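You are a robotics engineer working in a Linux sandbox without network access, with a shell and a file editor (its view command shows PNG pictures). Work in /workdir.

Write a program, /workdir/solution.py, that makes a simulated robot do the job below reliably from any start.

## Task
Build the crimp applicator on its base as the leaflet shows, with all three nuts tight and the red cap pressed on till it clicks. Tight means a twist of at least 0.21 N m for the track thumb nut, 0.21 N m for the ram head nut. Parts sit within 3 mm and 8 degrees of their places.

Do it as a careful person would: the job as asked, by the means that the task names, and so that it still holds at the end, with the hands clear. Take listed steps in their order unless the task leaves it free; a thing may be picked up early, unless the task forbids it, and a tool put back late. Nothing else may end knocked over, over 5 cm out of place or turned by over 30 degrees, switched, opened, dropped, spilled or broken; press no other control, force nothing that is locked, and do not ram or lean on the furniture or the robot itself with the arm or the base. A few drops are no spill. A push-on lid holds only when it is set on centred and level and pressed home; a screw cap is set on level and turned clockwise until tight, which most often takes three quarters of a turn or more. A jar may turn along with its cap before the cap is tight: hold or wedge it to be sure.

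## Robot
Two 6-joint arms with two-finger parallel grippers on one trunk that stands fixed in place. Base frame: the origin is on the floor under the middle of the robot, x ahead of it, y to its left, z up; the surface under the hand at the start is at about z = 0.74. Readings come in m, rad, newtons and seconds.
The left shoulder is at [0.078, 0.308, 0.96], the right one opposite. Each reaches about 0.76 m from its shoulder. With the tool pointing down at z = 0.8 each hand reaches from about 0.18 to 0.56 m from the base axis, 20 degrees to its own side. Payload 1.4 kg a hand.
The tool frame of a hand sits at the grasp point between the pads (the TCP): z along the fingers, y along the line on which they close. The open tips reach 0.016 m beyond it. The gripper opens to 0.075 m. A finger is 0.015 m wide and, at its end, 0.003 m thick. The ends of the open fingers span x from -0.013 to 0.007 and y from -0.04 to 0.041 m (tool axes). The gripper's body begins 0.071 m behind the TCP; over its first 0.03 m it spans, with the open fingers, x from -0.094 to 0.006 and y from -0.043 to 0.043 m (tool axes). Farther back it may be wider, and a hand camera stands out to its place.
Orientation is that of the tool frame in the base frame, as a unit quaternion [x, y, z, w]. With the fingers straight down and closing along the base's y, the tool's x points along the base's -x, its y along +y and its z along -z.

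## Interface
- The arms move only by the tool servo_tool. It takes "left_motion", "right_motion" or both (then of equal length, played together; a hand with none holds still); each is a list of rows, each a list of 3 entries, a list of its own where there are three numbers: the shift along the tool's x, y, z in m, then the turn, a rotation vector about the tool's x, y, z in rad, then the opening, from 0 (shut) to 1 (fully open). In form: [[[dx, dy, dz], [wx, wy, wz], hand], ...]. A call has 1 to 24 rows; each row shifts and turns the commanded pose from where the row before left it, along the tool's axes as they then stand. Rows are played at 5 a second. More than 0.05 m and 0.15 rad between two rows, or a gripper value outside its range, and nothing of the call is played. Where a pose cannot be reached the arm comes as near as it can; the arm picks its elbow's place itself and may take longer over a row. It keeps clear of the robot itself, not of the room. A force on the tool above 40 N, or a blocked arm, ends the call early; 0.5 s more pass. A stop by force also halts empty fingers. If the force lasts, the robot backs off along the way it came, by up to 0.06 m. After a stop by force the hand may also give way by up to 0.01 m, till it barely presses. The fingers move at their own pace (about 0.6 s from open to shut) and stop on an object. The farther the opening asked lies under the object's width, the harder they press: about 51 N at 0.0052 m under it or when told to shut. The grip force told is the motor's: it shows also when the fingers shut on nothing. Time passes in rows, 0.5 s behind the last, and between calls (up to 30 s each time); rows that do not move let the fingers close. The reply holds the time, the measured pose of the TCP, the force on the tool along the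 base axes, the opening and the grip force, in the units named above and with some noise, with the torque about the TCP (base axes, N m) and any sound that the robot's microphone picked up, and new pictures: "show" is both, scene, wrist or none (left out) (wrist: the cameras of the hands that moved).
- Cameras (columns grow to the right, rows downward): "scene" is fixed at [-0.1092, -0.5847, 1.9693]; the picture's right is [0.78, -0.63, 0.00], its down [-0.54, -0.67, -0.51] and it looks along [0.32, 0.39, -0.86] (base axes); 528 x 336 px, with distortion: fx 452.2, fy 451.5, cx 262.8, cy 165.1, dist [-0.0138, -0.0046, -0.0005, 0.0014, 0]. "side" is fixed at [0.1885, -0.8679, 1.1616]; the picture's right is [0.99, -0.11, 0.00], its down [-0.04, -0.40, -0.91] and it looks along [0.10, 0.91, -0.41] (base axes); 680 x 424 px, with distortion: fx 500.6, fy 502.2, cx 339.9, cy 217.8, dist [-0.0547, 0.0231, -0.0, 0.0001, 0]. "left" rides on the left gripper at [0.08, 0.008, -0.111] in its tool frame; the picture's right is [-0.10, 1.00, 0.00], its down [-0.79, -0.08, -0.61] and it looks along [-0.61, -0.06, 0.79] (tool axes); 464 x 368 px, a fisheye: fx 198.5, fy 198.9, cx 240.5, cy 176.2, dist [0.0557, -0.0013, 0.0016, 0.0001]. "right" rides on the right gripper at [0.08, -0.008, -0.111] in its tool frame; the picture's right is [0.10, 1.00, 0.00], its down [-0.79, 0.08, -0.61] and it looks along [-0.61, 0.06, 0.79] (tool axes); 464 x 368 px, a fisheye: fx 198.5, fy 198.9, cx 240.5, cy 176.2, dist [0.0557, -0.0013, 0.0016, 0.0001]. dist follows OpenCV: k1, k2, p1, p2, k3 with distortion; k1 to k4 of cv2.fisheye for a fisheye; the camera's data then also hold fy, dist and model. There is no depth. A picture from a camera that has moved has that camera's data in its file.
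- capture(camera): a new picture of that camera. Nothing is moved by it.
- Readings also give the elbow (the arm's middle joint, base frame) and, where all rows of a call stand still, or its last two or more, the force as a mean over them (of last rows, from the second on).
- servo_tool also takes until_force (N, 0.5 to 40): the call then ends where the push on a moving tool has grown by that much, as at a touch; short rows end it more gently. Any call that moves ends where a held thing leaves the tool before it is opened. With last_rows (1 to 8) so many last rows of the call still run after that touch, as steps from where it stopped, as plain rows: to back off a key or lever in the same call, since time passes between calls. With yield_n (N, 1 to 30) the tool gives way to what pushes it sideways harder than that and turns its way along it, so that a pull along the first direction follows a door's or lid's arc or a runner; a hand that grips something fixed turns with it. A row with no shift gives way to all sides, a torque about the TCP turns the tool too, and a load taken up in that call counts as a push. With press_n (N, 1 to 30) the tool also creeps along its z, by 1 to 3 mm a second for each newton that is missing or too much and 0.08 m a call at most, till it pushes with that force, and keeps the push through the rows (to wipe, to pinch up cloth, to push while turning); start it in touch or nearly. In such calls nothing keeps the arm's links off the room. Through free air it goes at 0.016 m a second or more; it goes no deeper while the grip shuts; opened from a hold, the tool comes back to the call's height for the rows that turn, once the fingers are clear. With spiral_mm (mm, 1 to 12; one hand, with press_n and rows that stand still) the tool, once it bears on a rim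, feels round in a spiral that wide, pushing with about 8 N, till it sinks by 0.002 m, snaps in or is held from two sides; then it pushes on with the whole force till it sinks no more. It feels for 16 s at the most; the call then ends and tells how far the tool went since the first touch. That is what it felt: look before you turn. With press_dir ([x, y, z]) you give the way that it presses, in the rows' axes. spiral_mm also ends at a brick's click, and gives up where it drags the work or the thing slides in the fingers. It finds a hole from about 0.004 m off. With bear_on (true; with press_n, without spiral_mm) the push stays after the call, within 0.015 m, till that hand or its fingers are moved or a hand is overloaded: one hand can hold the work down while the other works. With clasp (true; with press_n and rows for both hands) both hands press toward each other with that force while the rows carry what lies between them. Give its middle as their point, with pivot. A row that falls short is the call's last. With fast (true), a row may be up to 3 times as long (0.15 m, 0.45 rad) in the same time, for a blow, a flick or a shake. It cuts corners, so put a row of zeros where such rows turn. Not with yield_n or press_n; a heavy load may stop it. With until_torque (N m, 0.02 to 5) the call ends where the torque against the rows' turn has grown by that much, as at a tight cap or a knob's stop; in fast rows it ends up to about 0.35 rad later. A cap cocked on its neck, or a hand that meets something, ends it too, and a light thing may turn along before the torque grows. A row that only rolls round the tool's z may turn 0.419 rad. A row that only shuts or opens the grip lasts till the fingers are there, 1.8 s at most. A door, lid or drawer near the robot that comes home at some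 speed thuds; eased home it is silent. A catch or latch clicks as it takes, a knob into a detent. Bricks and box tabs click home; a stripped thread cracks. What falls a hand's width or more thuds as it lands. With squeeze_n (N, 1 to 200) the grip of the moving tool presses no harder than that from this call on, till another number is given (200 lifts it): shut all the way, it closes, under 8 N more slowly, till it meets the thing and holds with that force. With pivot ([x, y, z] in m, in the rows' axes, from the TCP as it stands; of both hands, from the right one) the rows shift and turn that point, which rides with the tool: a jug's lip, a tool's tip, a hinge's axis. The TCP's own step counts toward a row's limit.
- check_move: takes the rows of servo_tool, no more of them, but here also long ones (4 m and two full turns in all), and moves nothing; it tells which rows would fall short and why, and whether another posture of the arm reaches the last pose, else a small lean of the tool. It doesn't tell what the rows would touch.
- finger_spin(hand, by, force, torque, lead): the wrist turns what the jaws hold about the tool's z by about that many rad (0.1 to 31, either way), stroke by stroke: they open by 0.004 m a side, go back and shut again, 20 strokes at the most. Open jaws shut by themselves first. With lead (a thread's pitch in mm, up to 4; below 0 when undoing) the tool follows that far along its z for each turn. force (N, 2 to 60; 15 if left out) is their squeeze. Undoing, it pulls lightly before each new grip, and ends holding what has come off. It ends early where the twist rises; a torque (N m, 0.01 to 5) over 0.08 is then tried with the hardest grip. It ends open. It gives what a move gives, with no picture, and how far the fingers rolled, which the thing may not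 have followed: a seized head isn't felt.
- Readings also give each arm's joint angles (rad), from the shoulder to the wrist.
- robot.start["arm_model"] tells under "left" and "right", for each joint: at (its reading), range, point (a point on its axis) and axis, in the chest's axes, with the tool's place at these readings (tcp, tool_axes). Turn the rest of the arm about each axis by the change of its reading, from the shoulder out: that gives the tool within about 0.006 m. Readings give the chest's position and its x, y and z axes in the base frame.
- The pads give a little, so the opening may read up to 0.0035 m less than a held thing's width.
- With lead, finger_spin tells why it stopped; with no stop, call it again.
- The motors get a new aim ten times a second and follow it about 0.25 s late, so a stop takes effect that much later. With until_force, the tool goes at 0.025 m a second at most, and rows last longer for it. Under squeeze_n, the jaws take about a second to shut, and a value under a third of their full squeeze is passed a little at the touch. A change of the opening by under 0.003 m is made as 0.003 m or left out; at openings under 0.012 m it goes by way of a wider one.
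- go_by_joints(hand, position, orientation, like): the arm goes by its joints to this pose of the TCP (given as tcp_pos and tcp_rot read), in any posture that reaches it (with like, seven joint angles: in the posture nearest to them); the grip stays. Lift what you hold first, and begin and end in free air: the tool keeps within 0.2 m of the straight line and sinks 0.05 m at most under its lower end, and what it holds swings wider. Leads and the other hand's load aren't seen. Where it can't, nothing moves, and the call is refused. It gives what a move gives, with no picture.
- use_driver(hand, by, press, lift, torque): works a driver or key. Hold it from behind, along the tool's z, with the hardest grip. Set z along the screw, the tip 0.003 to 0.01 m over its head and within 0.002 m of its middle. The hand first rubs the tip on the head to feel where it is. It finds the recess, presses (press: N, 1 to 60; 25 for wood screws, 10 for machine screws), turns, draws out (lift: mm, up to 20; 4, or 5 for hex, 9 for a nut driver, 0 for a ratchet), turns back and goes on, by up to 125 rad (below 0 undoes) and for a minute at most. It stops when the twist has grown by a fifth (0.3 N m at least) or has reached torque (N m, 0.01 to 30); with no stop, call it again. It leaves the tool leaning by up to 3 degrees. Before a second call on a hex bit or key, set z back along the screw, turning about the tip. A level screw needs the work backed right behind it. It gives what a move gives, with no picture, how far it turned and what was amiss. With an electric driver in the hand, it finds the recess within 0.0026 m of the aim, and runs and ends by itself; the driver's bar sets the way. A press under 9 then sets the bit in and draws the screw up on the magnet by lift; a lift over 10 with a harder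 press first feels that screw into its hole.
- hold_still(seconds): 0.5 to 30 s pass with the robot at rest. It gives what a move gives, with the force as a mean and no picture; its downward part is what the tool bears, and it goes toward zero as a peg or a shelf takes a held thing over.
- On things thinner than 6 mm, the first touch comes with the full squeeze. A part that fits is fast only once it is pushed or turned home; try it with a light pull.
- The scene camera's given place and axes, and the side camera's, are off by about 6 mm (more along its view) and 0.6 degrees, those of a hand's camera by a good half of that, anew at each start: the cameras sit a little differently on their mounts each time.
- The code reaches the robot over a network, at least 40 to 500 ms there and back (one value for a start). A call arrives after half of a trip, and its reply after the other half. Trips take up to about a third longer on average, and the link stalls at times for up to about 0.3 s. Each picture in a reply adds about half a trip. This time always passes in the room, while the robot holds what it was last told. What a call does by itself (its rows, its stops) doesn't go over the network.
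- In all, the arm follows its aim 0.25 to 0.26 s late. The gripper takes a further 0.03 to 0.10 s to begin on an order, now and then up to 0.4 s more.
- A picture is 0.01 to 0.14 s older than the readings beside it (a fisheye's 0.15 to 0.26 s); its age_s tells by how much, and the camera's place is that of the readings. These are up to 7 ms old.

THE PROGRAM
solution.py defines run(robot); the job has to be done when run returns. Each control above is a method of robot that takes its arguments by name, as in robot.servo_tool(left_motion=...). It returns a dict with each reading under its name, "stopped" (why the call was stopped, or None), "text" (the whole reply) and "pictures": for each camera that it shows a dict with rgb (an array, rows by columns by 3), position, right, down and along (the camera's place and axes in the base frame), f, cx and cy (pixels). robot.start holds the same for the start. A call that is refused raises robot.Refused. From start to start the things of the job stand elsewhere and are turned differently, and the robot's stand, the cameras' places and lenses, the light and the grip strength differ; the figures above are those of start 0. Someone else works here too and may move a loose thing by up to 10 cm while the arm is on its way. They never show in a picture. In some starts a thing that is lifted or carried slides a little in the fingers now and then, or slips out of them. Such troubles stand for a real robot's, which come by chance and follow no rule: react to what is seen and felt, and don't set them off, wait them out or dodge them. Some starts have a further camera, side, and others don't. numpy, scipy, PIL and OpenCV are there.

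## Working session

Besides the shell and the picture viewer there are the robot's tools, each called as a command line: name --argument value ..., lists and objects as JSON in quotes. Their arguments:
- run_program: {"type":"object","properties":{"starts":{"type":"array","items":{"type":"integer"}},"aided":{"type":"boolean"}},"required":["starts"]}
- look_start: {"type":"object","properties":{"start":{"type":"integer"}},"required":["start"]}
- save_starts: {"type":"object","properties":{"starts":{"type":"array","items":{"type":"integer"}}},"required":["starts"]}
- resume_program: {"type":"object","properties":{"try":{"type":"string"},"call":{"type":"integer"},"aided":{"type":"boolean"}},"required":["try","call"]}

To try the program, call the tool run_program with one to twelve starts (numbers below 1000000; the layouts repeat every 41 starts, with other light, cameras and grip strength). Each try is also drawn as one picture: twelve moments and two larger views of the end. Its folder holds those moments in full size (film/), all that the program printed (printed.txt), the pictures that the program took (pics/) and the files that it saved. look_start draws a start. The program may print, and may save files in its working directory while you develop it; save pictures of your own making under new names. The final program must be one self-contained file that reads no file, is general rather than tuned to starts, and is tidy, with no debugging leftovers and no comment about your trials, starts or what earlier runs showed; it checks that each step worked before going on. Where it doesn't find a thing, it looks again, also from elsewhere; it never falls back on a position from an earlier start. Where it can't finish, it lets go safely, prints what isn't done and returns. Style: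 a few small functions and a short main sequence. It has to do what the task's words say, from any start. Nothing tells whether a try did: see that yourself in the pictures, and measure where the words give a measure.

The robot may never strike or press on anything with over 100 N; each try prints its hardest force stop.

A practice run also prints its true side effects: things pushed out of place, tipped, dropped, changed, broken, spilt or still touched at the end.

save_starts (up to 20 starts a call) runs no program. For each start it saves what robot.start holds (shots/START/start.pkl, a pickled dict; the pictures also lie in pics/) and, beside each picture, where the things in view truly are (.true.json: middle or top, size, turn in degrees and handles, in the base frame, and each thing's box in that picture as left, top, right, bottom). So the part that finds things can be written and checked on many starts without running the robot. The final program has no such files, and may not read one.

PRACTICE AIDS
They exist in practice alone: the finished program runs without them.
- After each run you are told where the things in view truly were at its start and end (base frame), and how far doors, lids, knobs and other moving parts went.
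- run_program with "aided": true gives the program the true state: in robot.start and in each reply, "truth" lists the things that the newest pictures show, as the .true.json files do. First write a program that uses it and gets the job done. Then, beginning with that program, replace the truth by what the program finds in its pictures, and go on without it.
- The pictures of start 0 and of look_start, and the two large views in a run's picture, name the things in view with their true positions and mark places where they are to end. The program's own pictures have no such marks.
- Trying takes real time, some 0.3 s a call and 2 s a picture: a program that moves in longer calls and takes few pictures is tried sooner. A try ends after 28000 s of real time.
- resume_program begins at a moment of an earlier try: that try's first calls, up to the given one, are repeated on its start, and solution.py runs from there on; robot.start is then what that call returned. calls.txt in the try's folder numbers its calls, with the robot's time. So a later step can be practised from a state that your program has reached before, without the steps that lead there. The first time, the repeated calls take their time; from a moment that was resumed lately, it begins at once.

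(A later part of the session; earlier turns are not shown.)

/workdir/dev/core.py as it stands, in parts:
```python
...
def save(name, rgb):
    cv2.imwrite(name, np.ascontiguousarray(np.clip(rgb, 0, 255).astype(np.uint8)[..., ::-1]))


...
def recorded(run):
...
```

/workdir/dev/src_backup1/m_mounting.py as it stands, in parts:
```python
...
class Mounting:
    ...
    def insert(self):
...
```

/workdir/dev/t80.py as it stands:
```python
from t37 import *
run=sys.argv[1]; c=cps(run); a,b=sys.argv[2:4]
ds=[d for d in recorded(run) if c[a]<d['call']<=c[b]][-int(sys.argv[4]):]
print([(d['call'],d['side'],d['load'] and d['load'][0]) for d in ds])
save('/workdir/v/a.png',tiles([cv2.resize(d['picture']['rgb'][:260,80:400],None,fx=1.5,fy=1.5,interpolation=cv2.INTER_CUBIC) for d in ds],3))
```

run_program --starts '[240,241,242,243,244,245,246,247,248,249,250,251]'

```text
start 240: the program ran to its end; ended at 1882 s after 781 calls; force stops 0; side effects: none; picture: runs/068_start240/film.png
truly, at the start (base frame, m): applicator base middle [0.435, 0.02, 0.778], turned -90.0 degrees; track spacer middle [0.285, 0.26, 0.756], turned -90.0 degrees; drag washer middle [0.345, 0.26, 0.752], turned -90.0 degrees; track spacer middle [0.238, 0.156, 0.75], turned 143.0 degrees; drag washer middle [0.468, 0.314, 0.752], turned 109.0 degrees; feed track middle [0.255, 0.318, 0.753], turned 172.0 degrees; strip guide middle [0.381, 0.347, 0.752], turned -73.0 degrees; pivot bush middle [0.477, 0.26, 0.754], turned -90.0 degrees; feed lever middle [0.4, 0.194, 0.753], turned 37.0 degrees; applicator ram middle [0.254, -0.14, 0.757], turned -88.0 degrees; wire anvil middle [0.301, -0.231, 0.761], turned 46.0 degrees; wire crimper middle [0.477, -0.265, 0.779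], turned -90.0 degrees; insulation anvil middle [0.277, -0.358, 0.761], turned 44.0 degrees; insulation crimper middle [0.477, -0.335, 0.779], turned -90.0 degrees; wire dial middle [0.329, -0.161, 0.753], turned -62.0 degrees; insulation dial middle [0.247, -0.207, 0.752], turned 180.0 degrees
truly, at the end (base frame, m): applicator base middle [0.435, 0.02, 0.778], turned -90.0 degrees; track spacer middle [0.42, 0.1, 0.766], turned -20.0 degrees; drag washer middle [0.419, 0.04, 0.794], turned -41.0 degrees; track spacer middle [0.42, 0.04, 0.766], turned 112.0 degrees; drag washer middle [0.42, 0.101, 0.794], turned 84.0 degrees; feed track middle [0.42, 0.06, 0.779], turned -90.0 degrees; strip guide middle [0.42, 0.071, 0.786], turned -90.0 degrees; pivot bush middle [0.47, 0.09, 0.764], turned 69.0 degrees; feed lever middle [0.471, 0.063, 0.775], turned -90.0 degrees; applicator ram middle [0.44, -0.03, 0.824], turned -90.0 degrees; wire anvil middle [0.432, -0.03, 0.773], turned -89.0 degrees; wire crimper middle [0.432, -0.03, 0.827], turned -90.0 degrees; insulation anvil middle [0.41, -0.03, 0.773], turned 90.0 degrees; insulation crimper middle [0.41, -0.03, 0.827], turned -90.0 degrees; wire dial middle [0.466, -0.03, 0.847], turned -20.0 degrees; insulation dial middle [0.467, -0.03, 0.857], turned 103.0 degrees
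ram: the left arm can't go straight there
done

start 241: the program ran to its end; ended at 1926 s after 759 calls; force stops 0; side effects: none; picture: runs/068_start241/film.png
truly, at the start (base frame, m): applicator base middle [0.475, -0.015, 0.778], turned -92.0 degrees; track spacer middle [0.306, 0.22, 0.756], turned -7.0 degrees; drag washer middle [0.395, 0.21, 0.752], turned -90.0 degrees; track spacer middle [0.301, 0.16, 0.756], turned -92.0 degrees; drag washer middle [0.331, 0.12, 0.752], turned -19.0 degrees; feed track middle [0.34, 0.305, 0.753], turned -90.0 degrees; strip guide middle [0.443, 0.288, 0.752], turned -56.0 degrees; pivot bush middle [0.527, 0.21, 0.754], turned -90.0 degrees; feed lever middle [0.488, 0.387, 0.752], turned -68.0 degrees; applicator ram middle [0.486, -0.225, 0.8], turned -90.0 degrees; wire anvil middle [0.264, -0.299, 0.749], turned -178.0 degrees; wire crimper middle [0.527, -0.315, 0.779], turned -90.0 degrees; insulation anvil middle [0.506, -0.438, 0.761], turned 140.0 degrees; insulation crimper middle [0.527, -0.385, 0.779], turned -90.0 degrees; wire dial middle [0.399, -0.264, 0.753], turned -2.0 degrees; insulation dial middle [0.309, -0.234, 0.753], turned -144.0 degrees
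truly, at the end (base frame, m): applicator base middle [0.475, -0.015, 0.778], turned -92.0 degrees; track spacer middle [0.462, 0.066, 0.766], turned 70.0 degrees; drag washer middle [0.46, 0.006, 0.794], turned 141.0 degrees; track spacer middle [0.46, 0.006, 0.766], turned 161.0 degrees; drag washer middle [0.462, 0.066, 0.794], turned -41.0 degrees; feed track middle [0.46, 0.024, 0.779], turned -92.0 degrees; strip guide middle [0.461, 0.036, 0.786], turned -92.0 degrees; pivot bush middle [0.513, 0.054, 0.764], turned 79.0 degrees; feed lever middle [0.512, 0.027, 0.775], turned -92.0 degrees; applicator ram middle [0.478, -0.065, 0.824], turned -91.0 degrees; wire anvil middle [0.47, -0.064, 0.773], turned -91.0 degrees; wire crimper middle [0.469, -0.065, 0.827], turned -91.0 degrees; insulation anvil middle [0.448, -0.064, 0.773], turned -92.0 degrees; insulation crimper middle [0.448, -0.065, 0.826], turned -91.0 degrees; wire dial middle [0.504, -0.066, 0.847], turned -74.0 degrees; insulation dial middle [0.504, -0.066, 0.857], turned 111.0 degrees
done

start 242: the program ran to its end; ended at 1598 s after 771 calls; force stops 0; side effects: none; picture: runs/068_start242/film.png
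truly, at the start (base frame, m): applicator base middle [0.485, 0.02, 0.778], turned -90.0 degrees; track spacer middle [0.335, 0.26, 0.756], turned -90.0 degrees; drag washer middle [0.397, 0.243, 0.752], turned 79.0 degrees; track spacer middle [0.291, 0.175, 0.752], turned -166.0 degrees; drag washer middle [0.359, 0.185, 0.752], turned -70.0 degrees; feed track middle [0.292, 0.355, 0.751], turned 90.0 degrees; strip guide middle [0.41, 0.355, 0.752], turned -90.0 degrees; pivot bush middle [0.532, 0.205, 0.754], turned 174.0 degrees; feed lever middle [0.504, 0.34, 0.753], turned 4.0 degrees; applicator ram middle [0.486, -0.175, 0.8], turned -90.0 degrees; wire anvil middle [0.321, -0.177, 0.761], turned -50.0 degrees; wire crimper middle [0.527, -0.265, 0.779], turned -90.0 degrees; insulation anvil middle [0.282, -0.282, 0.753], turned 137.0 degrees; insulation crimper middle [0.527, -0.335, 0.779], turned -90.0 degrees; wire dial middle [0.384, -0.122, 0.751], turned -105.0 degrees; insulation dial middle [0.408, -0.19, 0.753], turned 18.0 degrees
truly, at the end (base frame, m): applicator base middle [0.485, 0.02, 0.778], turned -90.0 degrees; track spacer middle [0.47, 0.1, 0.766], turned -11.0 degrees; drag washer middle [0.47, 0.101, 0.794], turned 38.0 degrees; track spacer middle [0.47, 0.04, 0.766], turned 160.0 degrees; drag washer middle [0.47, 0.04, 0.794], turned -113.0 degrees; feed track middle [0.47, 0.059, 0.779], turned -90.0 degrees; strip guide middle [0.47, 0.071, 0.786], turned 90.0 degrees; pivot bush middle [0.521, 0.09, 0.764], turned 141.0 degrees; feed lever middle [0.52, 0.063, 0.775], turned -90.0 degrees; applicator ram middle [0.489, -0.03, 0.824], turned -90.0 degrees; wire anvil middle [0.482, -0.03, 0.773], turned 90.0 degrees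; wire crimper middle [0.481, -0.03, 0.826], turned -90.0 degrees; insulation anvil middle [0.46, -0.03, 0.773], turned -90.0 degrees; insulation crimper middle [0.459, -0.03, 0.826], turned -90.0 degrees; wire dial middle [0.516, -0.029, 0.847], turned 166.0 degrees; insulation dial middle [0.515, -0.029, 0.857], turned 101.0 degrees
track spacer: the right arm can't reach there
done

start 243: the program ran to its end; ended at 1612 s after 692 calls; force stops 0; side effects: none; picture: runs/068_start243/film.png
truly, at the start (base frame, m): applicator base middle [0.477, -0.054, 0.778], turned -87.0 degrees; track spacer middle [0.323, 0.146, 0.756], turned -78.0 degrees; drag washer middle [0.395, 0.16, 0.752], turned -90.0 degrees; track spacer middle [0.491, 0.327, 0.756], turned -116.0 degrees; drag washer middle [0.296, 0.089, 0.75], turned 128.0 degrees; feed track middle [0.34, 0.255, 0.753], turned -90.0 degrees; strip guide middle [0.41, 0.255, 0.752], turned -90.0 degrees; pivot bush middle [0.527, 0.16, 0.754], turned -90.0 degrees; feed lever middle [0.546, 0.228, 0.753], turned -45.0 degrees; applicator ram middle [0.486, -0.275, 0.8], turned -90.0 degrees; wire anvil middle [0.373, -0.243, 0.761], turned -81.0 degrees; wire crimper middle [0.527, -0.365, 0.779], turned -90.0 degrees; insulation anvil middle [0.279, -0.454, 0.753], turned -26.0 degrees; insulation crimper middle [0.527, -0.435, 0.779], turned -90.0 degrees; wire dial middle [0.308, -0.359, 0.753], turned 176.0 degrees; insulation dial middle [0.399, -0.301, 0.753], turned 53.0 degrees
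truly, at the end (base frame, m): applicator base middle [0.477, -0.054, 0.778], turned -87.0 degrees; track spacer middle [0.457, 0.025, 0.766], turned -133.0 degrees; drag washer middle [0.457, 0.026, 0.794], turned -133.0 degrees; track spacer middle [0.46, -0.034, 0.766], turned 176.0 degrees; drag washer middle [0.46, -0.035, 0.794], turned -37.0 degrees; feed track middle [0.459, -0.015, 0.779], turned -87.0 degrees; strip guide middle [0.459, -0.004, 0.786], turned -87.0 degrees; pivot bush middle [0.51, 0.018, 0.764], turned 103.0 degrees; feed lever middle [0.51, -0.009, 0.775], turned -87.0 degrees; applicator ram middle [0.484, -0.103, 0.824], turned -88.0 degrees; wire anvil middle [0.476, -0.104, 0.773], turned -87.0 degrees; wire crimper middle [0.476, -0.104, 0.827], turned 92.0 degrees; insulation anvil middle [0.454, -0.105, 0.773], turned 93.0 degrees; insulation crimper middle [0.454, -0.104, 0.827], turned -88.0 degrees; wire dial middle [0.511, -0.102, 0.847], turned 109.0 degrees; insulation dial middle [0.511, -0.102, 0.857], turned -98.0 degrees
done

start 244: the program ran to its end; ended at 1962 s after 917 calls; force stops 0; side effects: none; picture: runs/068_start244/film.png
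truly, at the start (base frame, m): applicator base middle [0.485, 0.07, 0.778], turned -90.0 degrees; track spacer middle [0.312, 0.315, 0.756], turned 122.0 degrees; drag washer middle [0.395, 0.31, 0.752], turned -90.0 degrees; track spacer middle [0.355, 0.223, 0.756], turned 52.0 degrees; drag washer middle [0.326, 0.269, 0.752], turned 122.0 degrees; feed track middle [0.34, 0.405, 0.753], turned -90.0 degrees; strip guide middle [0.41, 0.405, 0.752], turned -90.0 degrees; pivot bush middle [0.534, 0.227, 0.754], turned -136.0 degrees; feed lever middle [0.575, 0.367, 0.752], turned -173.0 degrees; applicator ram middle [0.425, -0.161, 0.761], turned 91.0 degrees; wire anvil middle [0.377, -0.049, 0.744], turned 155.0 degrees; wire crimper middle [0.527, -0.215, 0.779], turned -90.0 degrees; insulation anvil middle [0.431, -0.23, 0.761], turned -102.0 degrees; insulation crimper middle [0.527, -0.285, 0.779], turned -90.0 degrees; wire dial middle [0.359, -0.17, 0.753], turned 106.0 degrees; insulation dial middle [0.289, -0.194, 0.75], turned 14.0 degrees
truly, at the end (base frame, m): applicator base middle [0.485, 0.07, 0.778], turned -90.0 degrees; track spacer middle [0.47, 0.09, 0.766], turned 16.0 degrees; drag washer middle [0.47, 0.09, 0.794], turned -145.0 degrees; track spacer middle [0.469, 0.15, 0.766], turned 98.0 degrees; drag washer middle [0.469, 0.15, 0.794], turned 27.0 degrees; feed track middle [0.469, 0.11, 0.779], turned -90.0 degrees; strip guide middle [0.47, 0.12, 0.786], turned 90.0 degrees; pivot bush middle [0.52, 0.14, 0.764], turned -137.0 degrees; feed lever middle [0.521, 0.113, 0.775], turned -90.0 degrees; applicator ram middle [0.489, 0.02, 0.824], turned -90.0 degrees; wire anvil middle [0.482, 0.02, 0.773], turned 89.0 degrees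; wire crimper middle [0.481, 0.019, 0.826], turned -90.0 degrees; insulation anvil middle [0.46, 0.02, 0.773], turned -90.0 degrees; insulation crimper middle [0.46, 0.02, 0.826], turned -90.0 degrees; wire dial middle [0.425, -0.124, 0.753], turned 112.0 degrees; insulation dial middle [0.289, -0.194, 0.75], turned 14.0 degrees
wire crimper: stopped in row 6 (right hand): the held thing left the tool; the commanded pose is now the measured one
wire dial: the wire dial is not where it was
wire dial: no grasp takes the wire dial to its place
wire dial: no grasp takes the wire dial to its place
wire dial: no grasp takes the wire dial to its place
wire dial: no grasp takes the wire dial to its place
wire dial: no grasp takes the wire dial to its place
wire dial: no grasp takes the wire dial to its place
wire dial: no grasp takes the wire dial to its place
wire dial: no grasp takes the wire dial to its place
wire dial: no grasp takes the wire dial to its place
wire dial: no grasp takes the wire dial to its place
wire dial: no grasp takes the wire dial to its place
wire dial: no grasp takes the wire dial to its place
wire dial: no grasp takes the wire dial to its place
NOT DONE gave up on the wire dial

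start 245: the program ran to its end; ended at 1848 s after 848 calls; force stops 0; side effects: none; picture: runs/068_start245/film.png
truly, at the start (base frame, m): applicator base middle [0.579, -0.015, 0.778], turned -91.0 degrees; track spacer middle [0.389, 0.206, 0.748], turned 91.0 degrees; drag washer middle [0.495, 0.21, 0.752], turned -90.0 degrees; track spacer middle [0.572, 0.328, 0.756], turned -32.0 degrees; drag washer middle [0.495, 0.15, 0.752], turned -90.0 degrees; feed track middle [0.44, 0.305, 0.753], turned -90.0 degrees; strip guide middle [0.51, 0.305, 0.752], turned -90.0 degrees; pivot bush middle [0.709, 0.081, 0.746], turned -138.0 degrees; feed lever middle [0.654, 0.273, 0.753], turned -37.0 degrees; applicator ram middle [0.586, -0.225, 0.8], turned -90.0 degrees; wire anvil middle [0.434, -0.273, 0.761], turned -128.0 degrees; wire crimper middle [0.627, -0.315, 0.779], turned -90.0 degrees; insulation anvil middle [0.409, -0.459, 0.753], turned -140.0 degrees; insulation crimper middle [0.627, -0.385, 0.779], turned -90.0 degrees; wire dial middle [0.486, -0.184, 0.753], turned -119.0 degrees; insulation dial middle [0.483, -0.274, 0.753], turned 26.0 degrees
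truly, at the end (base frame, m): applicator base middle [0.579, -0.015, 0.778], turned -91.0 degrees; track spacer middle [0.566, 0.065, 0.766], turned 40.0 degrees; drag washer middle [0.564, 0.006, 0.794], turned -144.0 degrees; track spacer middle [0.565, 0.006, 0.766], turned -53.0 degrees; drag washer middle [0.566, 0.065, 0.794], turned -82.0 degrees; feed track middle [0.564, 0.025, 0.779], turned -91.0 degrees; strip guide middle [0.565, 0.036, 0.786], turned -91.0 degrees; pivot bush middle [0.617, 0.055, 0.764], turned -149.0 degrees; feed lever middle [0.616, 0.028, 0.775], turned -91.0 degrees; applicator ram middle [0.583, -0.064, 0.824], turned -93.0 degrees; wire anvil middle [0.575, -0.065, 0.773], turned -92.0 degrees; wire crimper middle [0.575, -0.063, 0.827], turned -93.0 degrees; insulation anvil middle [0.553, -0.064, 0.773], turned -91.0 degrees; insulation crimper middle [0.553, -0.062, 0.827], turned -93.0 degrees; wire dial middle [0.609, -0.065, 0.847], turned 178.0 degrees; insulation dial middle [0.61, -0.065, 0.857], turned 85.0 degrees
done

start 246: the program ran to its end; ended at 1771 s after 816 calls; force stops 0; side effects: none; picture: runs/068_start246/film.png
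truly, at the start (base frame, m): applicator base middle [0.435, 0.02, 0.778], turned -90.0 degrees; track spacer middle [0.285, 0.26, 0.756], turned -90.0 degrees; drag washer middle [0.361, 0.272, 0.752], turned 148.0 degrees; track spacer middle [0.355, 0.213, 0.756], turned -45.0 degrees; drag washer middle [0.251, 0.209, 0.752], turned 81.0 degrees; feed track middle [0.266, 0.334, 0.753], turned 31.0 degrees; strip guide middle [0.36, 0.355, 0.752], turned -90.0 degrees; pivot bush middle [0.477, 0.26, 0.754], turned -90.0 degrees; feed lever middle [0.431, 0.416, 0.753], turned -139.0 degrees; applicator ram middle [0.387, -0.196, 0.761], turned -66.0 degrees; wire anvil middle [0.429, -0.166, 0.761], turned -96.0 degrees; wire crimper middle [0.477, -0.265, 0.779], turned -90.0 degrees; insulation anvil middle [0.252, -0.327, 0.761], turned -137.0 degrees; insulation crimper middle [0.477, -0.335, 0.779], turned -90.0 degrees; wire dial middle [0.293, -0.138, 0.753], turned -130.0 degrees; insulation dial middle [0.26, -0.205, 0.753], turned 51.0 degrees
truly, at the end (base frame, m): applicator base middle [0.435, 0.02, 0.778], turned -90.0 degrees; track spacer middle [0.419, 0.04, 0.766], turned 156.0 degrees; drag washer middle [0.42, 0.04, 0.794], turned 36.0 degrees; track spacer middle [0.42, 0.101, 0.766], turned 28.0 degrees; drag washer middle [0.42, 0.1, 0.794], turned -156.0 degrees; feed track middle [0.419, 0.059, 0.779], turned -90.0 degrees; strip guide middle [0.42, 0.07, 0.786], turned 90.0 degrees; pivot bush middle [0.471, 0.09, 0.764], turned -104.0 degrees; feed lever middle [0.471, 0.063, 0.775], turned -90.0 degrees; applicator ram middle [0.44, -0.029, 0.824], turned -91.0 degrees; wire anvil middle [0.432, -0.03, 0.773], turned 90.0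 degrees; wire crimper middle [0.432, -0.029, 0.827], turned -91.0 degrees; insulation anvil middle [0.41, -0.03, 0.773], turned -90.0 degrees; insulation crimper middle [0.41, -0.029, 0.827], turned -91.0 degrees; wire dial middle [0.466, -0.03, 0.847], turned 116.0 degrees; insulation dial middle [0.466, -0.03, 0.857], turned -56.0 degrees
done

start 247: the program ran to its end; ended at 1685 s after 757 calls; force stops 0; side effects: none; picture: runs/068_start247/film.png
truly, at the start (base frame, m): applicator base middle [0.485, 0.07, 0.778], turned -90.0 degrees; track spacer middle [0.335, 0.31, 0.756], turned -90.0 degrees; drag washer middle [0.395, 0.31, 0.752], turned -90.0 degrees; track spacer middle [0.377, 0.21, 0.752], turned 23.0 degrees; drag washer middle [0.484, 0.23, 0.752], turned -103.0 degrees; feed track middle [0.34, 0.405, 0.753], turned -90.0 degrees; strip guide middle [0.41, 0.405, 0.752], turned -90.0 degrees; pivot bush middle [0.58, 0.181, 0.746], turned -12.0 degrees; feed lever middle [0.499, 0.382, 0.753], turned -4.0 degrees; applicator ram middle [0.308, -0.067, 0.758], turned -26.0 degrees; wire anvil middle [0.493, -0.191, 0.761], turned -22.0 degrees; wire crimper middle [0.527, -0.215, 0.779], turned -90.0 degrees; insulation anvil middle [0.281, -0.304, 0.753], turned -89.0 degrees; insulation crimper middle [0.527, -0.285, 0.779], turned -90.0 degrees; wire dial middle [0.337, -0.194, 0.753], turned 39.0 degrees; insulation dial middle [0.409, -0.175, 0.753], turned 119.0 degrees
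truly, at the end (base frame, m): applicator base middle [0.485, 0.07, 0.778], turned -90.0 degrees; track spacer middle [0.47, 0.15, 0.766], turned -16.0 degrees; drag washer middle [0.469, 0.15, 0.794], turned -93.0 degrees; track spacer middle [0.47, 0.09, 0.766], turned 113.0 degrees; drag washer middle [0.47, 0.091, 0.794], turned -103.0 degrees; feed track middle [0.469, 0.11, 0.779], turned -90.0 degrees; strip guide middle [0.47, 0.12, 0.786], turned 90.0 degrees; pivot bush middle [0.52, 0.14, 0.764], turned -18.0 degrees; feed lever middle [0.52, 0.114, 0.775], turned -90.0 degrees; applicator ram middle [0.49, 0.021, 0.824], turned -92.0 degrees; wire anvil middle [0.482, 0.02, 0.773], turned -89.0 degrees; wire crimper middle [0.482, 0.022, 0.827], turned -92.0 degrees; insulation anvil middle [0.46, 0.02, 0.773], turned -90.0 degrees; insulation crimper middle [0.459, 0.022, 0.827], turned -92.0 degrees; wire dial middle [0.516, 0.021, 0.847], turned 117.0 degrees; insulation dial middle [0.516, 0.021, 0.857], turned 179.0 degrees
wire dial: the wire dial is not where it was
done

start 248: the program ran to its end; ended at 1912 s after 869 calls; force stops 0; side effects: none; picture: runs/068_start248/film.png
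truly, at the start (base frame, m): applicator base middle [0.535, -0.03, 0.778], turned -90.0 degrees; track spacer middle [0.329, 0.302, 0.75], turned -103.0 degrees; drag washer middle [0.449, 0.232, 0.752], turned 8.0 degrees; track spacer middle [0.339, 0.19, 0.752], turned -147.0 degrees; drag washer middle [0.568, 0.266, 0.752], turned 170.0 degrees; feed track middle [0.39, 0.305, 0.753], turned -90.0 degrees; strip guide middle [0.46, 0.305, 0.752], turned -90.0 degrees; pivot bush middle [0.577, 0.21, 0.754], turned -90.0 degrees; feed lever middle [0.527, 0.129, 0.753], turned 153.0 degrees; applicator ram middle [0.445, -0.243, 0.77], turned -165.0 degrees; wire anvil middle [0.521, -0.189, 0.761], turned 117.0 degrees; wire crimper middle [0.577, -0.315, 0.779], turned -90.0 degrees; insulation anvil middle [0.339, -0.424, 0.753], turned -123.0 degrees; insulation crimper middle [0.577, -0.385, 0.779], turned -90.0 degrees; wire dial middle [0.429, -0.15, 0.745], turned 31.0 degrees; insulation dial middle [0.348, -0.171, 0.75], turned -23.0 degrees
truly, at the end (base frame, m): applicator base middle [0.535, -0.03, 0.778], turned -90.0 degrees; track spacer middle [0.52, -0.01, 0.766], turned -13.0 degrees; drag washer middle [0.519, 0.05, 0.794], turned 153.0 degrees; track spacer middle [0.52, 0.049, 0.766], turned 76.0 degrees; drag washer middle [0.52, -0.01, 0.794], turned 122.0 degrees; feed track middle [0.519, 0.009, 0.779], turned -90.0 degrees; strip guide middle [0.52, 0.02, 0.786], turned -90.0 degrees; pivot bush middle [0.572, 0.04, 0.764], turned -91.0 degrees; feed lever middle [0.571, 0.013, 0.775], turned -90.0 degrees; applicator ram middle [0.54, -0.08, 0.824], turned -90.0 degrees; wire anvil middle [0.532, -0.081, 0.773], turned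 90.0 degrees; wire crimper middle [0.531, -0.08, 0.827], turned -91.0 degrees; insulation anvil middle [0.51, -0.081, 0.773], turned -90.0 degrees; insulation crimper middle [0.51, -0.08, 0.826], turned -90.0 degrees; wire dial middle [0.566, -0.08, 0.847], turned 56.0 degrees; insulation dial middle [0.566, -0.08, 0.857], turned -95.0 degrees
feed track: the feed track does not go in
ram: the right arm can't reach there
done

start 249: the program ran to its end; ended at 1790 s after 858 calls; force stops 0; side effects: none; picture: runs/068_start249/film.png
truly, at the start (base frame, m): applicator base middle [0.485, -0.03, 0.778], turned -90.0 degrees; track spacer middle [0.313, 0.197, 0.756], turned 60.0 degrees; drag washer middle [0.403, 0.211, 0.752], turned -87.0 degrees; track spacer middle [0.461, 0.393, 0.752], turned -59.0 degrees; drag washer middle [0.327, 0.118, 0.752], turned 35.0 degrees; feed track middle [0.343, 0.302, 0.753], turned -87.0 degrees; strip guide middle [0.413, 0.306, 0.752], turned -87.0 degrees; pivot bush middle [0.631, 0.026, 0.746], turned -115.0 degrees; feed lever middle [0.515, 0.251, 0.753], turned 11.0 degrees; applicator ram middle [0.486, -0.225, 0.8], turned -90.0 degrees; wire anvil middle [0.425, -0.295, 0.761], turned -31.0 degrees; wire crimper middle [0.527, -0.315, 0.779], turned -90.0 degrees; insulation anvil middle [0.308, -0.342, 0.761], turned -99.0 degrees; insulation crimper middle [0.527, -0.385, 0.779], turned -90.0 degrees; wire dial middle [0.304, -0.253, 0.753], turned 156.0 degrees; insulation dial middle [0.413, -0.221, 0.753], turned 80.0 degrees
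truly, at the end (base frame, m): applicator base middle [0.485, -0.03, 0.778], turned -90.0 degrees; track spacer middle [0.47, 0.05, 0.766], turned -50.0 degrees; drag washer middle [0.469, -0.01, 0.794], turned 66.0 degrees; track spacer middle [0.469, -0.01, 0.766], turned 172.0 degrees; drag washer middle [0.47, 0.05, 0.794], turned -156.0 degrees; feed track middle [0.469, 0.01, 0.779], turned -90.0 degrees; strip guide middle [0.47, 0.02, 0.786], turned -90.0 degrees; pivot bush middle [0.521, 0.04, 0.764], turned -122.0 degrees; feed lever middle [0.521, 0.013, 0.775], turned -90.0 degrees; applicator ram middle [0.49, -0.079, 0.824], turned -91.0 degrees; wire anvil middle [0.482, -0.08, 0.773], turned -90.0 degrees; wire crimper middle [0.481, -0.079, 0.827], turned 89.0 degrees; insulation anvil middle [0.46, -0.08, 0.773], turned 90.0 degrees; insulation crimper middle [0.459, -0.079, 0.826], turned -91.0 degrees; wire dial middle [0.516, -0.079, 0.847], turned 70.0 degrees; insulation dial middle [0.516, -0.079, 0.857], turned -123.0 degrees
thumb nut: stopped in row 4 (left hand): the held thing left the tool; the commanded pose is now the measured one
head nut: the head nut is not where it was
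done

start 250: the program ran to its end; ended at 1778 s after 779 calls; force stops 0; side effects: none; picture: runs/068_start250/film.png
truly, at the start (base frame, m): applicator base middle [0.432, 0.125, 0.778], turned -91.0 degrees; track spacer middle [0.289, 0.376, 0.756], turned -154.0 degrees; drag washer middle [0.345, 0.36, 0.752], turned -90.0 degrees; track spacer middle [0.269, 0.327, 0.756], turned -12.0 degrees; drag washer middle [0.323, 0.265, 0.749], turned -67.0 degrees; feed track middle [0.255, 0.456, 0.753], turned 176.0 degrees; strip guide middle [0.36, 0.455, 0.752], turned -90.0 degrees; pivot bush middle [0.477, 0.36, 0.754], turned -90.0 degrees; feed lever middle [0.455, 0.509, 0.753], turned 44.0 degrees; applicator ram middle [0.436, -0.075, 0.8], turned -90.0 degrees; wire anvil middle [0.359, 0.0, 0.749], turned 92.0 degrees; wire crimper middle [0.477, -0.165, 0.779], turned -90.0 degrees; insulation anvil middle [0.265, -0.178, 0.761], turned 60.0 degrees; insulation crimper middle [0.477, -0.235, 0.779], turned -90.0 degrees; wire dial middle [0.264, -0.073, 0.753], turned -17.0 degrees; insulation dial middle [0.316, -0.135, 0.753], turned 56.0 degrees
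truly, at the end (base frame, m): applicator base middle [0.432, 0.125, 0.778], turned -91.0 degrees; track spacer middle [0.417, 0.146, 0.766], turned -132.0 degrees; drag washer middle [0.417, 0.205, 0.794], turned -9.0 degrees; track spacer middle [0.418, 0.205, 0.766], turned 7.0 degrees; drag washer middle [0.417, 0.146, 0.794], turned -70.0 degrees; feed track middle [0.417, 0.165, 0.779], turned -91.0 degrees; strip guide middle [0.417, 0.176, 0.786], turned 89.0 degrees; pivot bush middle [0.468, 0.195, 0.764], turned 73.0 degrees; feed lever middle [0.468, 0.168, 0.775], turned -91.0 degrees; applicator ram middle [0.436, 0.076, 0.824], turned -92.0 degrees; wire anvil middle [0.428, 0.076, 0.773], turned -91.0 degrees; wire crimper middle [0.427, 0.076, 0.827], turned -92.0 degrees; insulation anvil middle [0.406, 0.075, 0.773], turned 89.0 degrees; insulation crimper middle [0.406, 0.077, 0.827], turned -92.0 degrees; wire dial middle [0.462, 0.075, 0.847], turned 97.0 degrees; insulation dial middle [0.462, 0.075, 0.857], turned 80.0 degrees
insulation anvil: the right arm can't reach there
done

start 251: the program ran to its end; ended at 1694 s after 769 calls; force stops 0; side effects: none; picture: runs/068_start251/film.png
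truly, at the start (base frame, m): applicator base middle [0.485, 0.02, 0.778], turned -90.0 degrees; track spacer middle [0.291, 0.277, 0.752], turned 177.0 degrees; drag washer middle [0.412, 0.24, 0.752], turned -87.0 degrees; track spacer middle [0.481, 0.174, 0.756], turned -116.0 degrees; drag washer middle [0.296, 0.215, 0.75], turned 35.0 degrees; feed track middle [0.34, 0.355, 0.753], turned -90.0 degrees; strip guide middle [0.41, 0.355, 0.752], turned -90.0 degrees; pivot bush middle [0.625, 0.127, 0.746], turned 76.0 degrees; feed lever middle [0.47, 0.356, 0.753], turned -90.0 degrees; applicator ram middle [0.486, -0.175, 0.8], turned -90.0 degrees; wire anvil middle [0.487, -0.228, 0.761], turned 49.0 degrees; wire crimper middle [0.527, -0.265, 0.779], turned -90.0 degrees; insulation anvil middle [0.44, -0.387, 0.761], turned -87.0 degrees; insulation crimper middle [0.527, -0.335, 0.779], turned -90.0 degrees; wire dial middle [0.358, -0.174, 0.753], turned -145.0 degrees; insulation dial middle [0.427, -0.229, 0.753], turned -159.0 degrees
truly, at the end (base frame, m): applicator base middle [0.485, 0.02, 0.778], turned -90.0 degrees; track spacer middle [0.47, 0.04, 0.766], turned 117.0 degrees; drag washer middle [0.47, 0.1, 0.794], turned -127.0 degrees; track spacer middle [0.47, 0.1, 0.766], turned 38.0 degrees; drag washer middle [0.47, 0.04, 0.794], turned -106.0 degrees; feed track middle [0.469, 0.06, 0.779], turned -90.0 degrees; strip guide middle [0.47, 0.07, 0.786], turned 90.0 degrees; pivot bush middle [0.521, 0.09, 0.764], turned 61.0 degrees; feed lever middle [0.521, 0.064, 0.775], turned -90.0 degrees; applicator ram middle [0.489, -0.03, 0.824], turned -90.0 degrees; wire anvil middle [0.482, -0.03, 0.773], turned 90.0 degrees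; wire crimper middle [0.481, -0.03, 0.827], turned -90.0 degrees; insulation anvil middle [0.46, -0.03, 0.773], turned 90.0 degrees; insulation crimper middle [0.459, -0.029, 0.826], turned -90.0 degrees; wire dial middle [0.515, -0.03, 0.847], turned 128.0 degrees; insulation dial middle [0.516, -0.029, 0.857], turned -71.0 degrees
done
```

```bash
cd /workdir && export OMP_NUM_THREADS=1 && awk '/STEP 16 wire dial attempt 0/,0' runs/068_start244/log.txt | grep -v "reach\|board\|search" | cut -c1-220 | head -24; cat src/k_dragging.py; python dev/t80.py 068_start244 14 15 1 >/dev/null; python - <<'EOF'
import sys; sys.path.insert(0,'/workdir/dev')
from t37 import *
R=recorded('068_start244')[-2:]
save('/workdir/v/a.png',np.hstack([cv2.resize(d['picture']['rgb'],None,fx=1.5,fy=1.5) for d in R]))
EOF
```

```text
1092 STEP 16 wire dial attempt 0
1100   choices 36 [(0.44, 0.06, 0.11, 'L', 89), (0.43, 0.05, 0.11, 'L', 89), (0.43, 0.04, 0.11, 'L', 90), (0.42, 0.05, 0.1, 'L', 89)]
1100   examined wire dial 0.06 like 0.11 239 moved 20.1 True 
1100 TROUBLE the wire dial is not where it was 
1100 STEP 16 wire dial attempt 1
1106 base moved [ 234.7  -126.68    0.      0.      0.     -1.11]
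1151 parts wire dial 0.95 [-60,-194] t3 | insulation dial 0.98 [-196,-265] t14 | guard 1.02 [-87,-346] t0 | head nut 0.86 [-122,-409] t0
1160   choices 16 [(1.8, 0.61, 0.87, 'L', 0), (1.79, 0.62, 0.85, 'L', 0), (1.79, 0.62, 0.85, 'L', 0), (1.78, 0.61, 0.86, 'L', 0)]
1160   examined wire dial 0.61 like 0.87 239 moved 1.0 True 
1160 TROUBLE no grasp takes the wire dial to its place 
1160 STEP 16 wire dial attempt 2
1166   choices 10 [(1.81, 0.62, 0.88, 'L', 0), (1.81, 0.62, 0.88, 'L', 0), (1.8, 0.6, 0.88, 'L', 0), (1.8, 0.61, 0.88, 'L', 0)]
1166   examined wire dial 0.62 like 0.88 243 moved 2.2 True 
1168 TROUBLE no grasp takes the wire dial to its place 
1168 STEP 16 wire dial attempt 3
1174 base moved [25.06 -1.76  0.    0.    0.   -1.93]
1208 parts wire dial 0.92 [-60,-194] t1 | insulation dial 0.98 [-197,-265] t13 | guard 1.02 [-87,-346] t0 | head nut 0.85 [-121,-409] t0
1215   choices 14 [(1.84, 0.62, 0.86, 'L', 0), (1.83, 0.61, 0.86, 'L', 0), (1.83, 0.61, 0.86, 'L', 0), (1.76, 0.6, 0.86, 'L', 0)]
1215   examined wire dial 0.62 like 0.86 240 moved 1.6 True 
1217 TROUBLE no grasp takes the wire dial to its place 
1217 STEP 16 wire dial attempt 4
1222   choices 10 [(1.81, 0.6, 0.89, 'L', 0), (1.81, 0.6, 0.89, 'L', 0), (1.81, 0.6, 0.89, 'L', 0), (1.8, 0.61, 0.89, 'L', 0)]
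1222   examined wire dial 0.60 like 0.89 243 moved 2.6 True 
1224 TROUBLE no grasp takes the wire dial to its place 


# ---------------------------------------------------------------- dragging a part to where a hand can take it

AWKWARD, DRAG_LIFT, DRAG_FORCE = 10.0, 20 * MM, 3.0


def better_places(bench, part, cost):
    """The level shifts of the part that leave it where it is easier to take than at that cost, the best first."""
    kind, things, start, found = part.kind, bench.things(part), raised(part.at, 3 * MM), []
    room = min(clearance(kind.shape, start[None], things)[0] - 1.5 * MM, 2 * MM)
    for way in np.vstack([length * ROUND[::2, :3, 0] for length in (0.03, 0.055)]):
        at, passed = levelled(bench, kind, pose(way) @ part.at), pose(np.linspace(0.3, 1, 4)[:, None] * way) @ start
        floors, centre = floor_heights(bench, carry(at, kind.shape.vertices)), kind.centre(at)
        even = np.ptp(floors) == 0 and centre[2] < part.centre[2] + 2 * MM
        if even and centre[0] > bench.first_base[0, 3] - 0.2 and clearance(kind.shape, passed, things).min() > room:
            found.append((Station(bench, kind, at, things, TAKING_SLACK, 30 * MM).best()[0], way))
    return [way for there, way in sorted(found, key=lambda each: each[0]) if there < 0.6 * min(cost, 2 * AWKWARD)]


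def strokes(start, way, aside):
    """The hand's paths, in many attitudes, that lead a fingertip's corner, so far up the closing line, along the way."""
    attitudes = itertools.product(range(0, 360, 12), range(0, 57, 4), (0, 14), range(0, 360, 15))
    (yaw, tilt, easing, roll), shares = DEG * np.array(list(attitudes)).T, np.linspace(0, 1, 4)[:, None]
    turns = turn("z", yaw) @ turn("y", tilt - shares * easing) @ FINGERS_DOWN @ turn("z", roll)
    x_rise, y_rise = turns[0, :, 2, :2].T
    corners = shift(np.clip(1.3 - 20 * x_rise, -3, 5.7) * MM, np.clip(10 * y_rise, -1, 1) * aside, FINGER_TIP)
    return pose(start + shares[..., None] * way) @ turns @ inverse(corners)


def dragging_stroke(bench, part, way):
    """The arm, the opening and the two ends of the best stroke that shifts the part by the way, or None.

    A finger's hard back slides on a part, so a pad is to bear on it: both, shut and level, or the upper one alone.
    """
    below, body = part.centre - 3 * MM * unit(way), [(part.shape, part.at)]
    share = ray_entries(below + 0.1 * UP, below[None] - 0.1 * UP, placed_planes(body)).min()
    top, things, options = below + (0.1 - 0.2 * min(share, 0.5)) * UP, bench.floor() + bench.things(part), []
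    for width, aside in ((3 * MM, -4.5 * MM), (16 * MM, 8 * MM)):
        paths, shape = strokes(top, way, aside), hand_with_camera(round(width / MM))
        costs = np.array([sum(posture_costs(arm, ends, DRAG_LIFT) for ends in paths[::3]) for arm in bench.arms])
        costs += np.interp(np.abs(paths[0, :, 2, 1]) * np.sign(aside), (-0.3, 0, 0.3), (5, 1.5, 0))
        some = np.argsort(costs.min(0))[:min(np.isfinite(costs).any(0).sum(), 2500)]
        some = some[clearance(shape, raised(paths[0, some], 3 * MM), body, MM) > 0]
        for hands in paths:
            some = some[clearance(shape, hands[some], things, 4 * MM) >= 4 * MM]
        options += [(costs[:, i].min(), bench.arms[costs[:, i].argmin()], width, *paths[::3, i]) for i in some[:1]]
    return min(options, key=lambda option: option[0])[1:] if options else None


def drag(bench, part, arm, width, first, last):
    bench.call_on(arm)
    arm.travel(arm.joints_for(raised(first, DRAG_LIFT)), bench.obstacles(arm), width)
    off = pose(part.kind.centre(seen_again(bench, part, arm.look()).at) - part.centre)
    for _ in range(2):
        arm.glide(raised(off @ first, 3 * MM), pace=4 * MM, grip=width / OPENING)
    path = arm.straight(off @ first, off @ last, 3 * MM)
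    arm.bear(path[0], -DRAG_FORCE * UP)
    arm.follow(path, free=False, push=np.array([arm.strain(joints, -DRAG_FORCE * UP) for joints in path]))
    arm.glide(raised(arm.hand, DRAG_LIFT), free=False)
    arm.setbacks.append(first)


def make_way(bench, part):
    """Drags a part that lies out of reach or hemmed in to a better place. Tells whether it did."""
    cost = first_station(bench, part, bench.things(part))[1].best()[0]
    if cost < AWKWARD or bench.at_home(part.kind, part.at) or bench.steps_under(part.kind, part.at):
        return False
    for way in better_places(bench, part, cost):
        if stroke := dragging_stroke(bench, part, way):
            note("rake", stroke[0].side, way / MM, "tilt", np.arccos([-stroke[2][2, 2], -stroke[3][2, 2]]) / DEG, stroke[1], stroke[2][2, :2])
            drag(bench, part, *stroke)
            part.at = levelled(bench, part.kind, pose(way) @ part.at)
            return True
    return False
```

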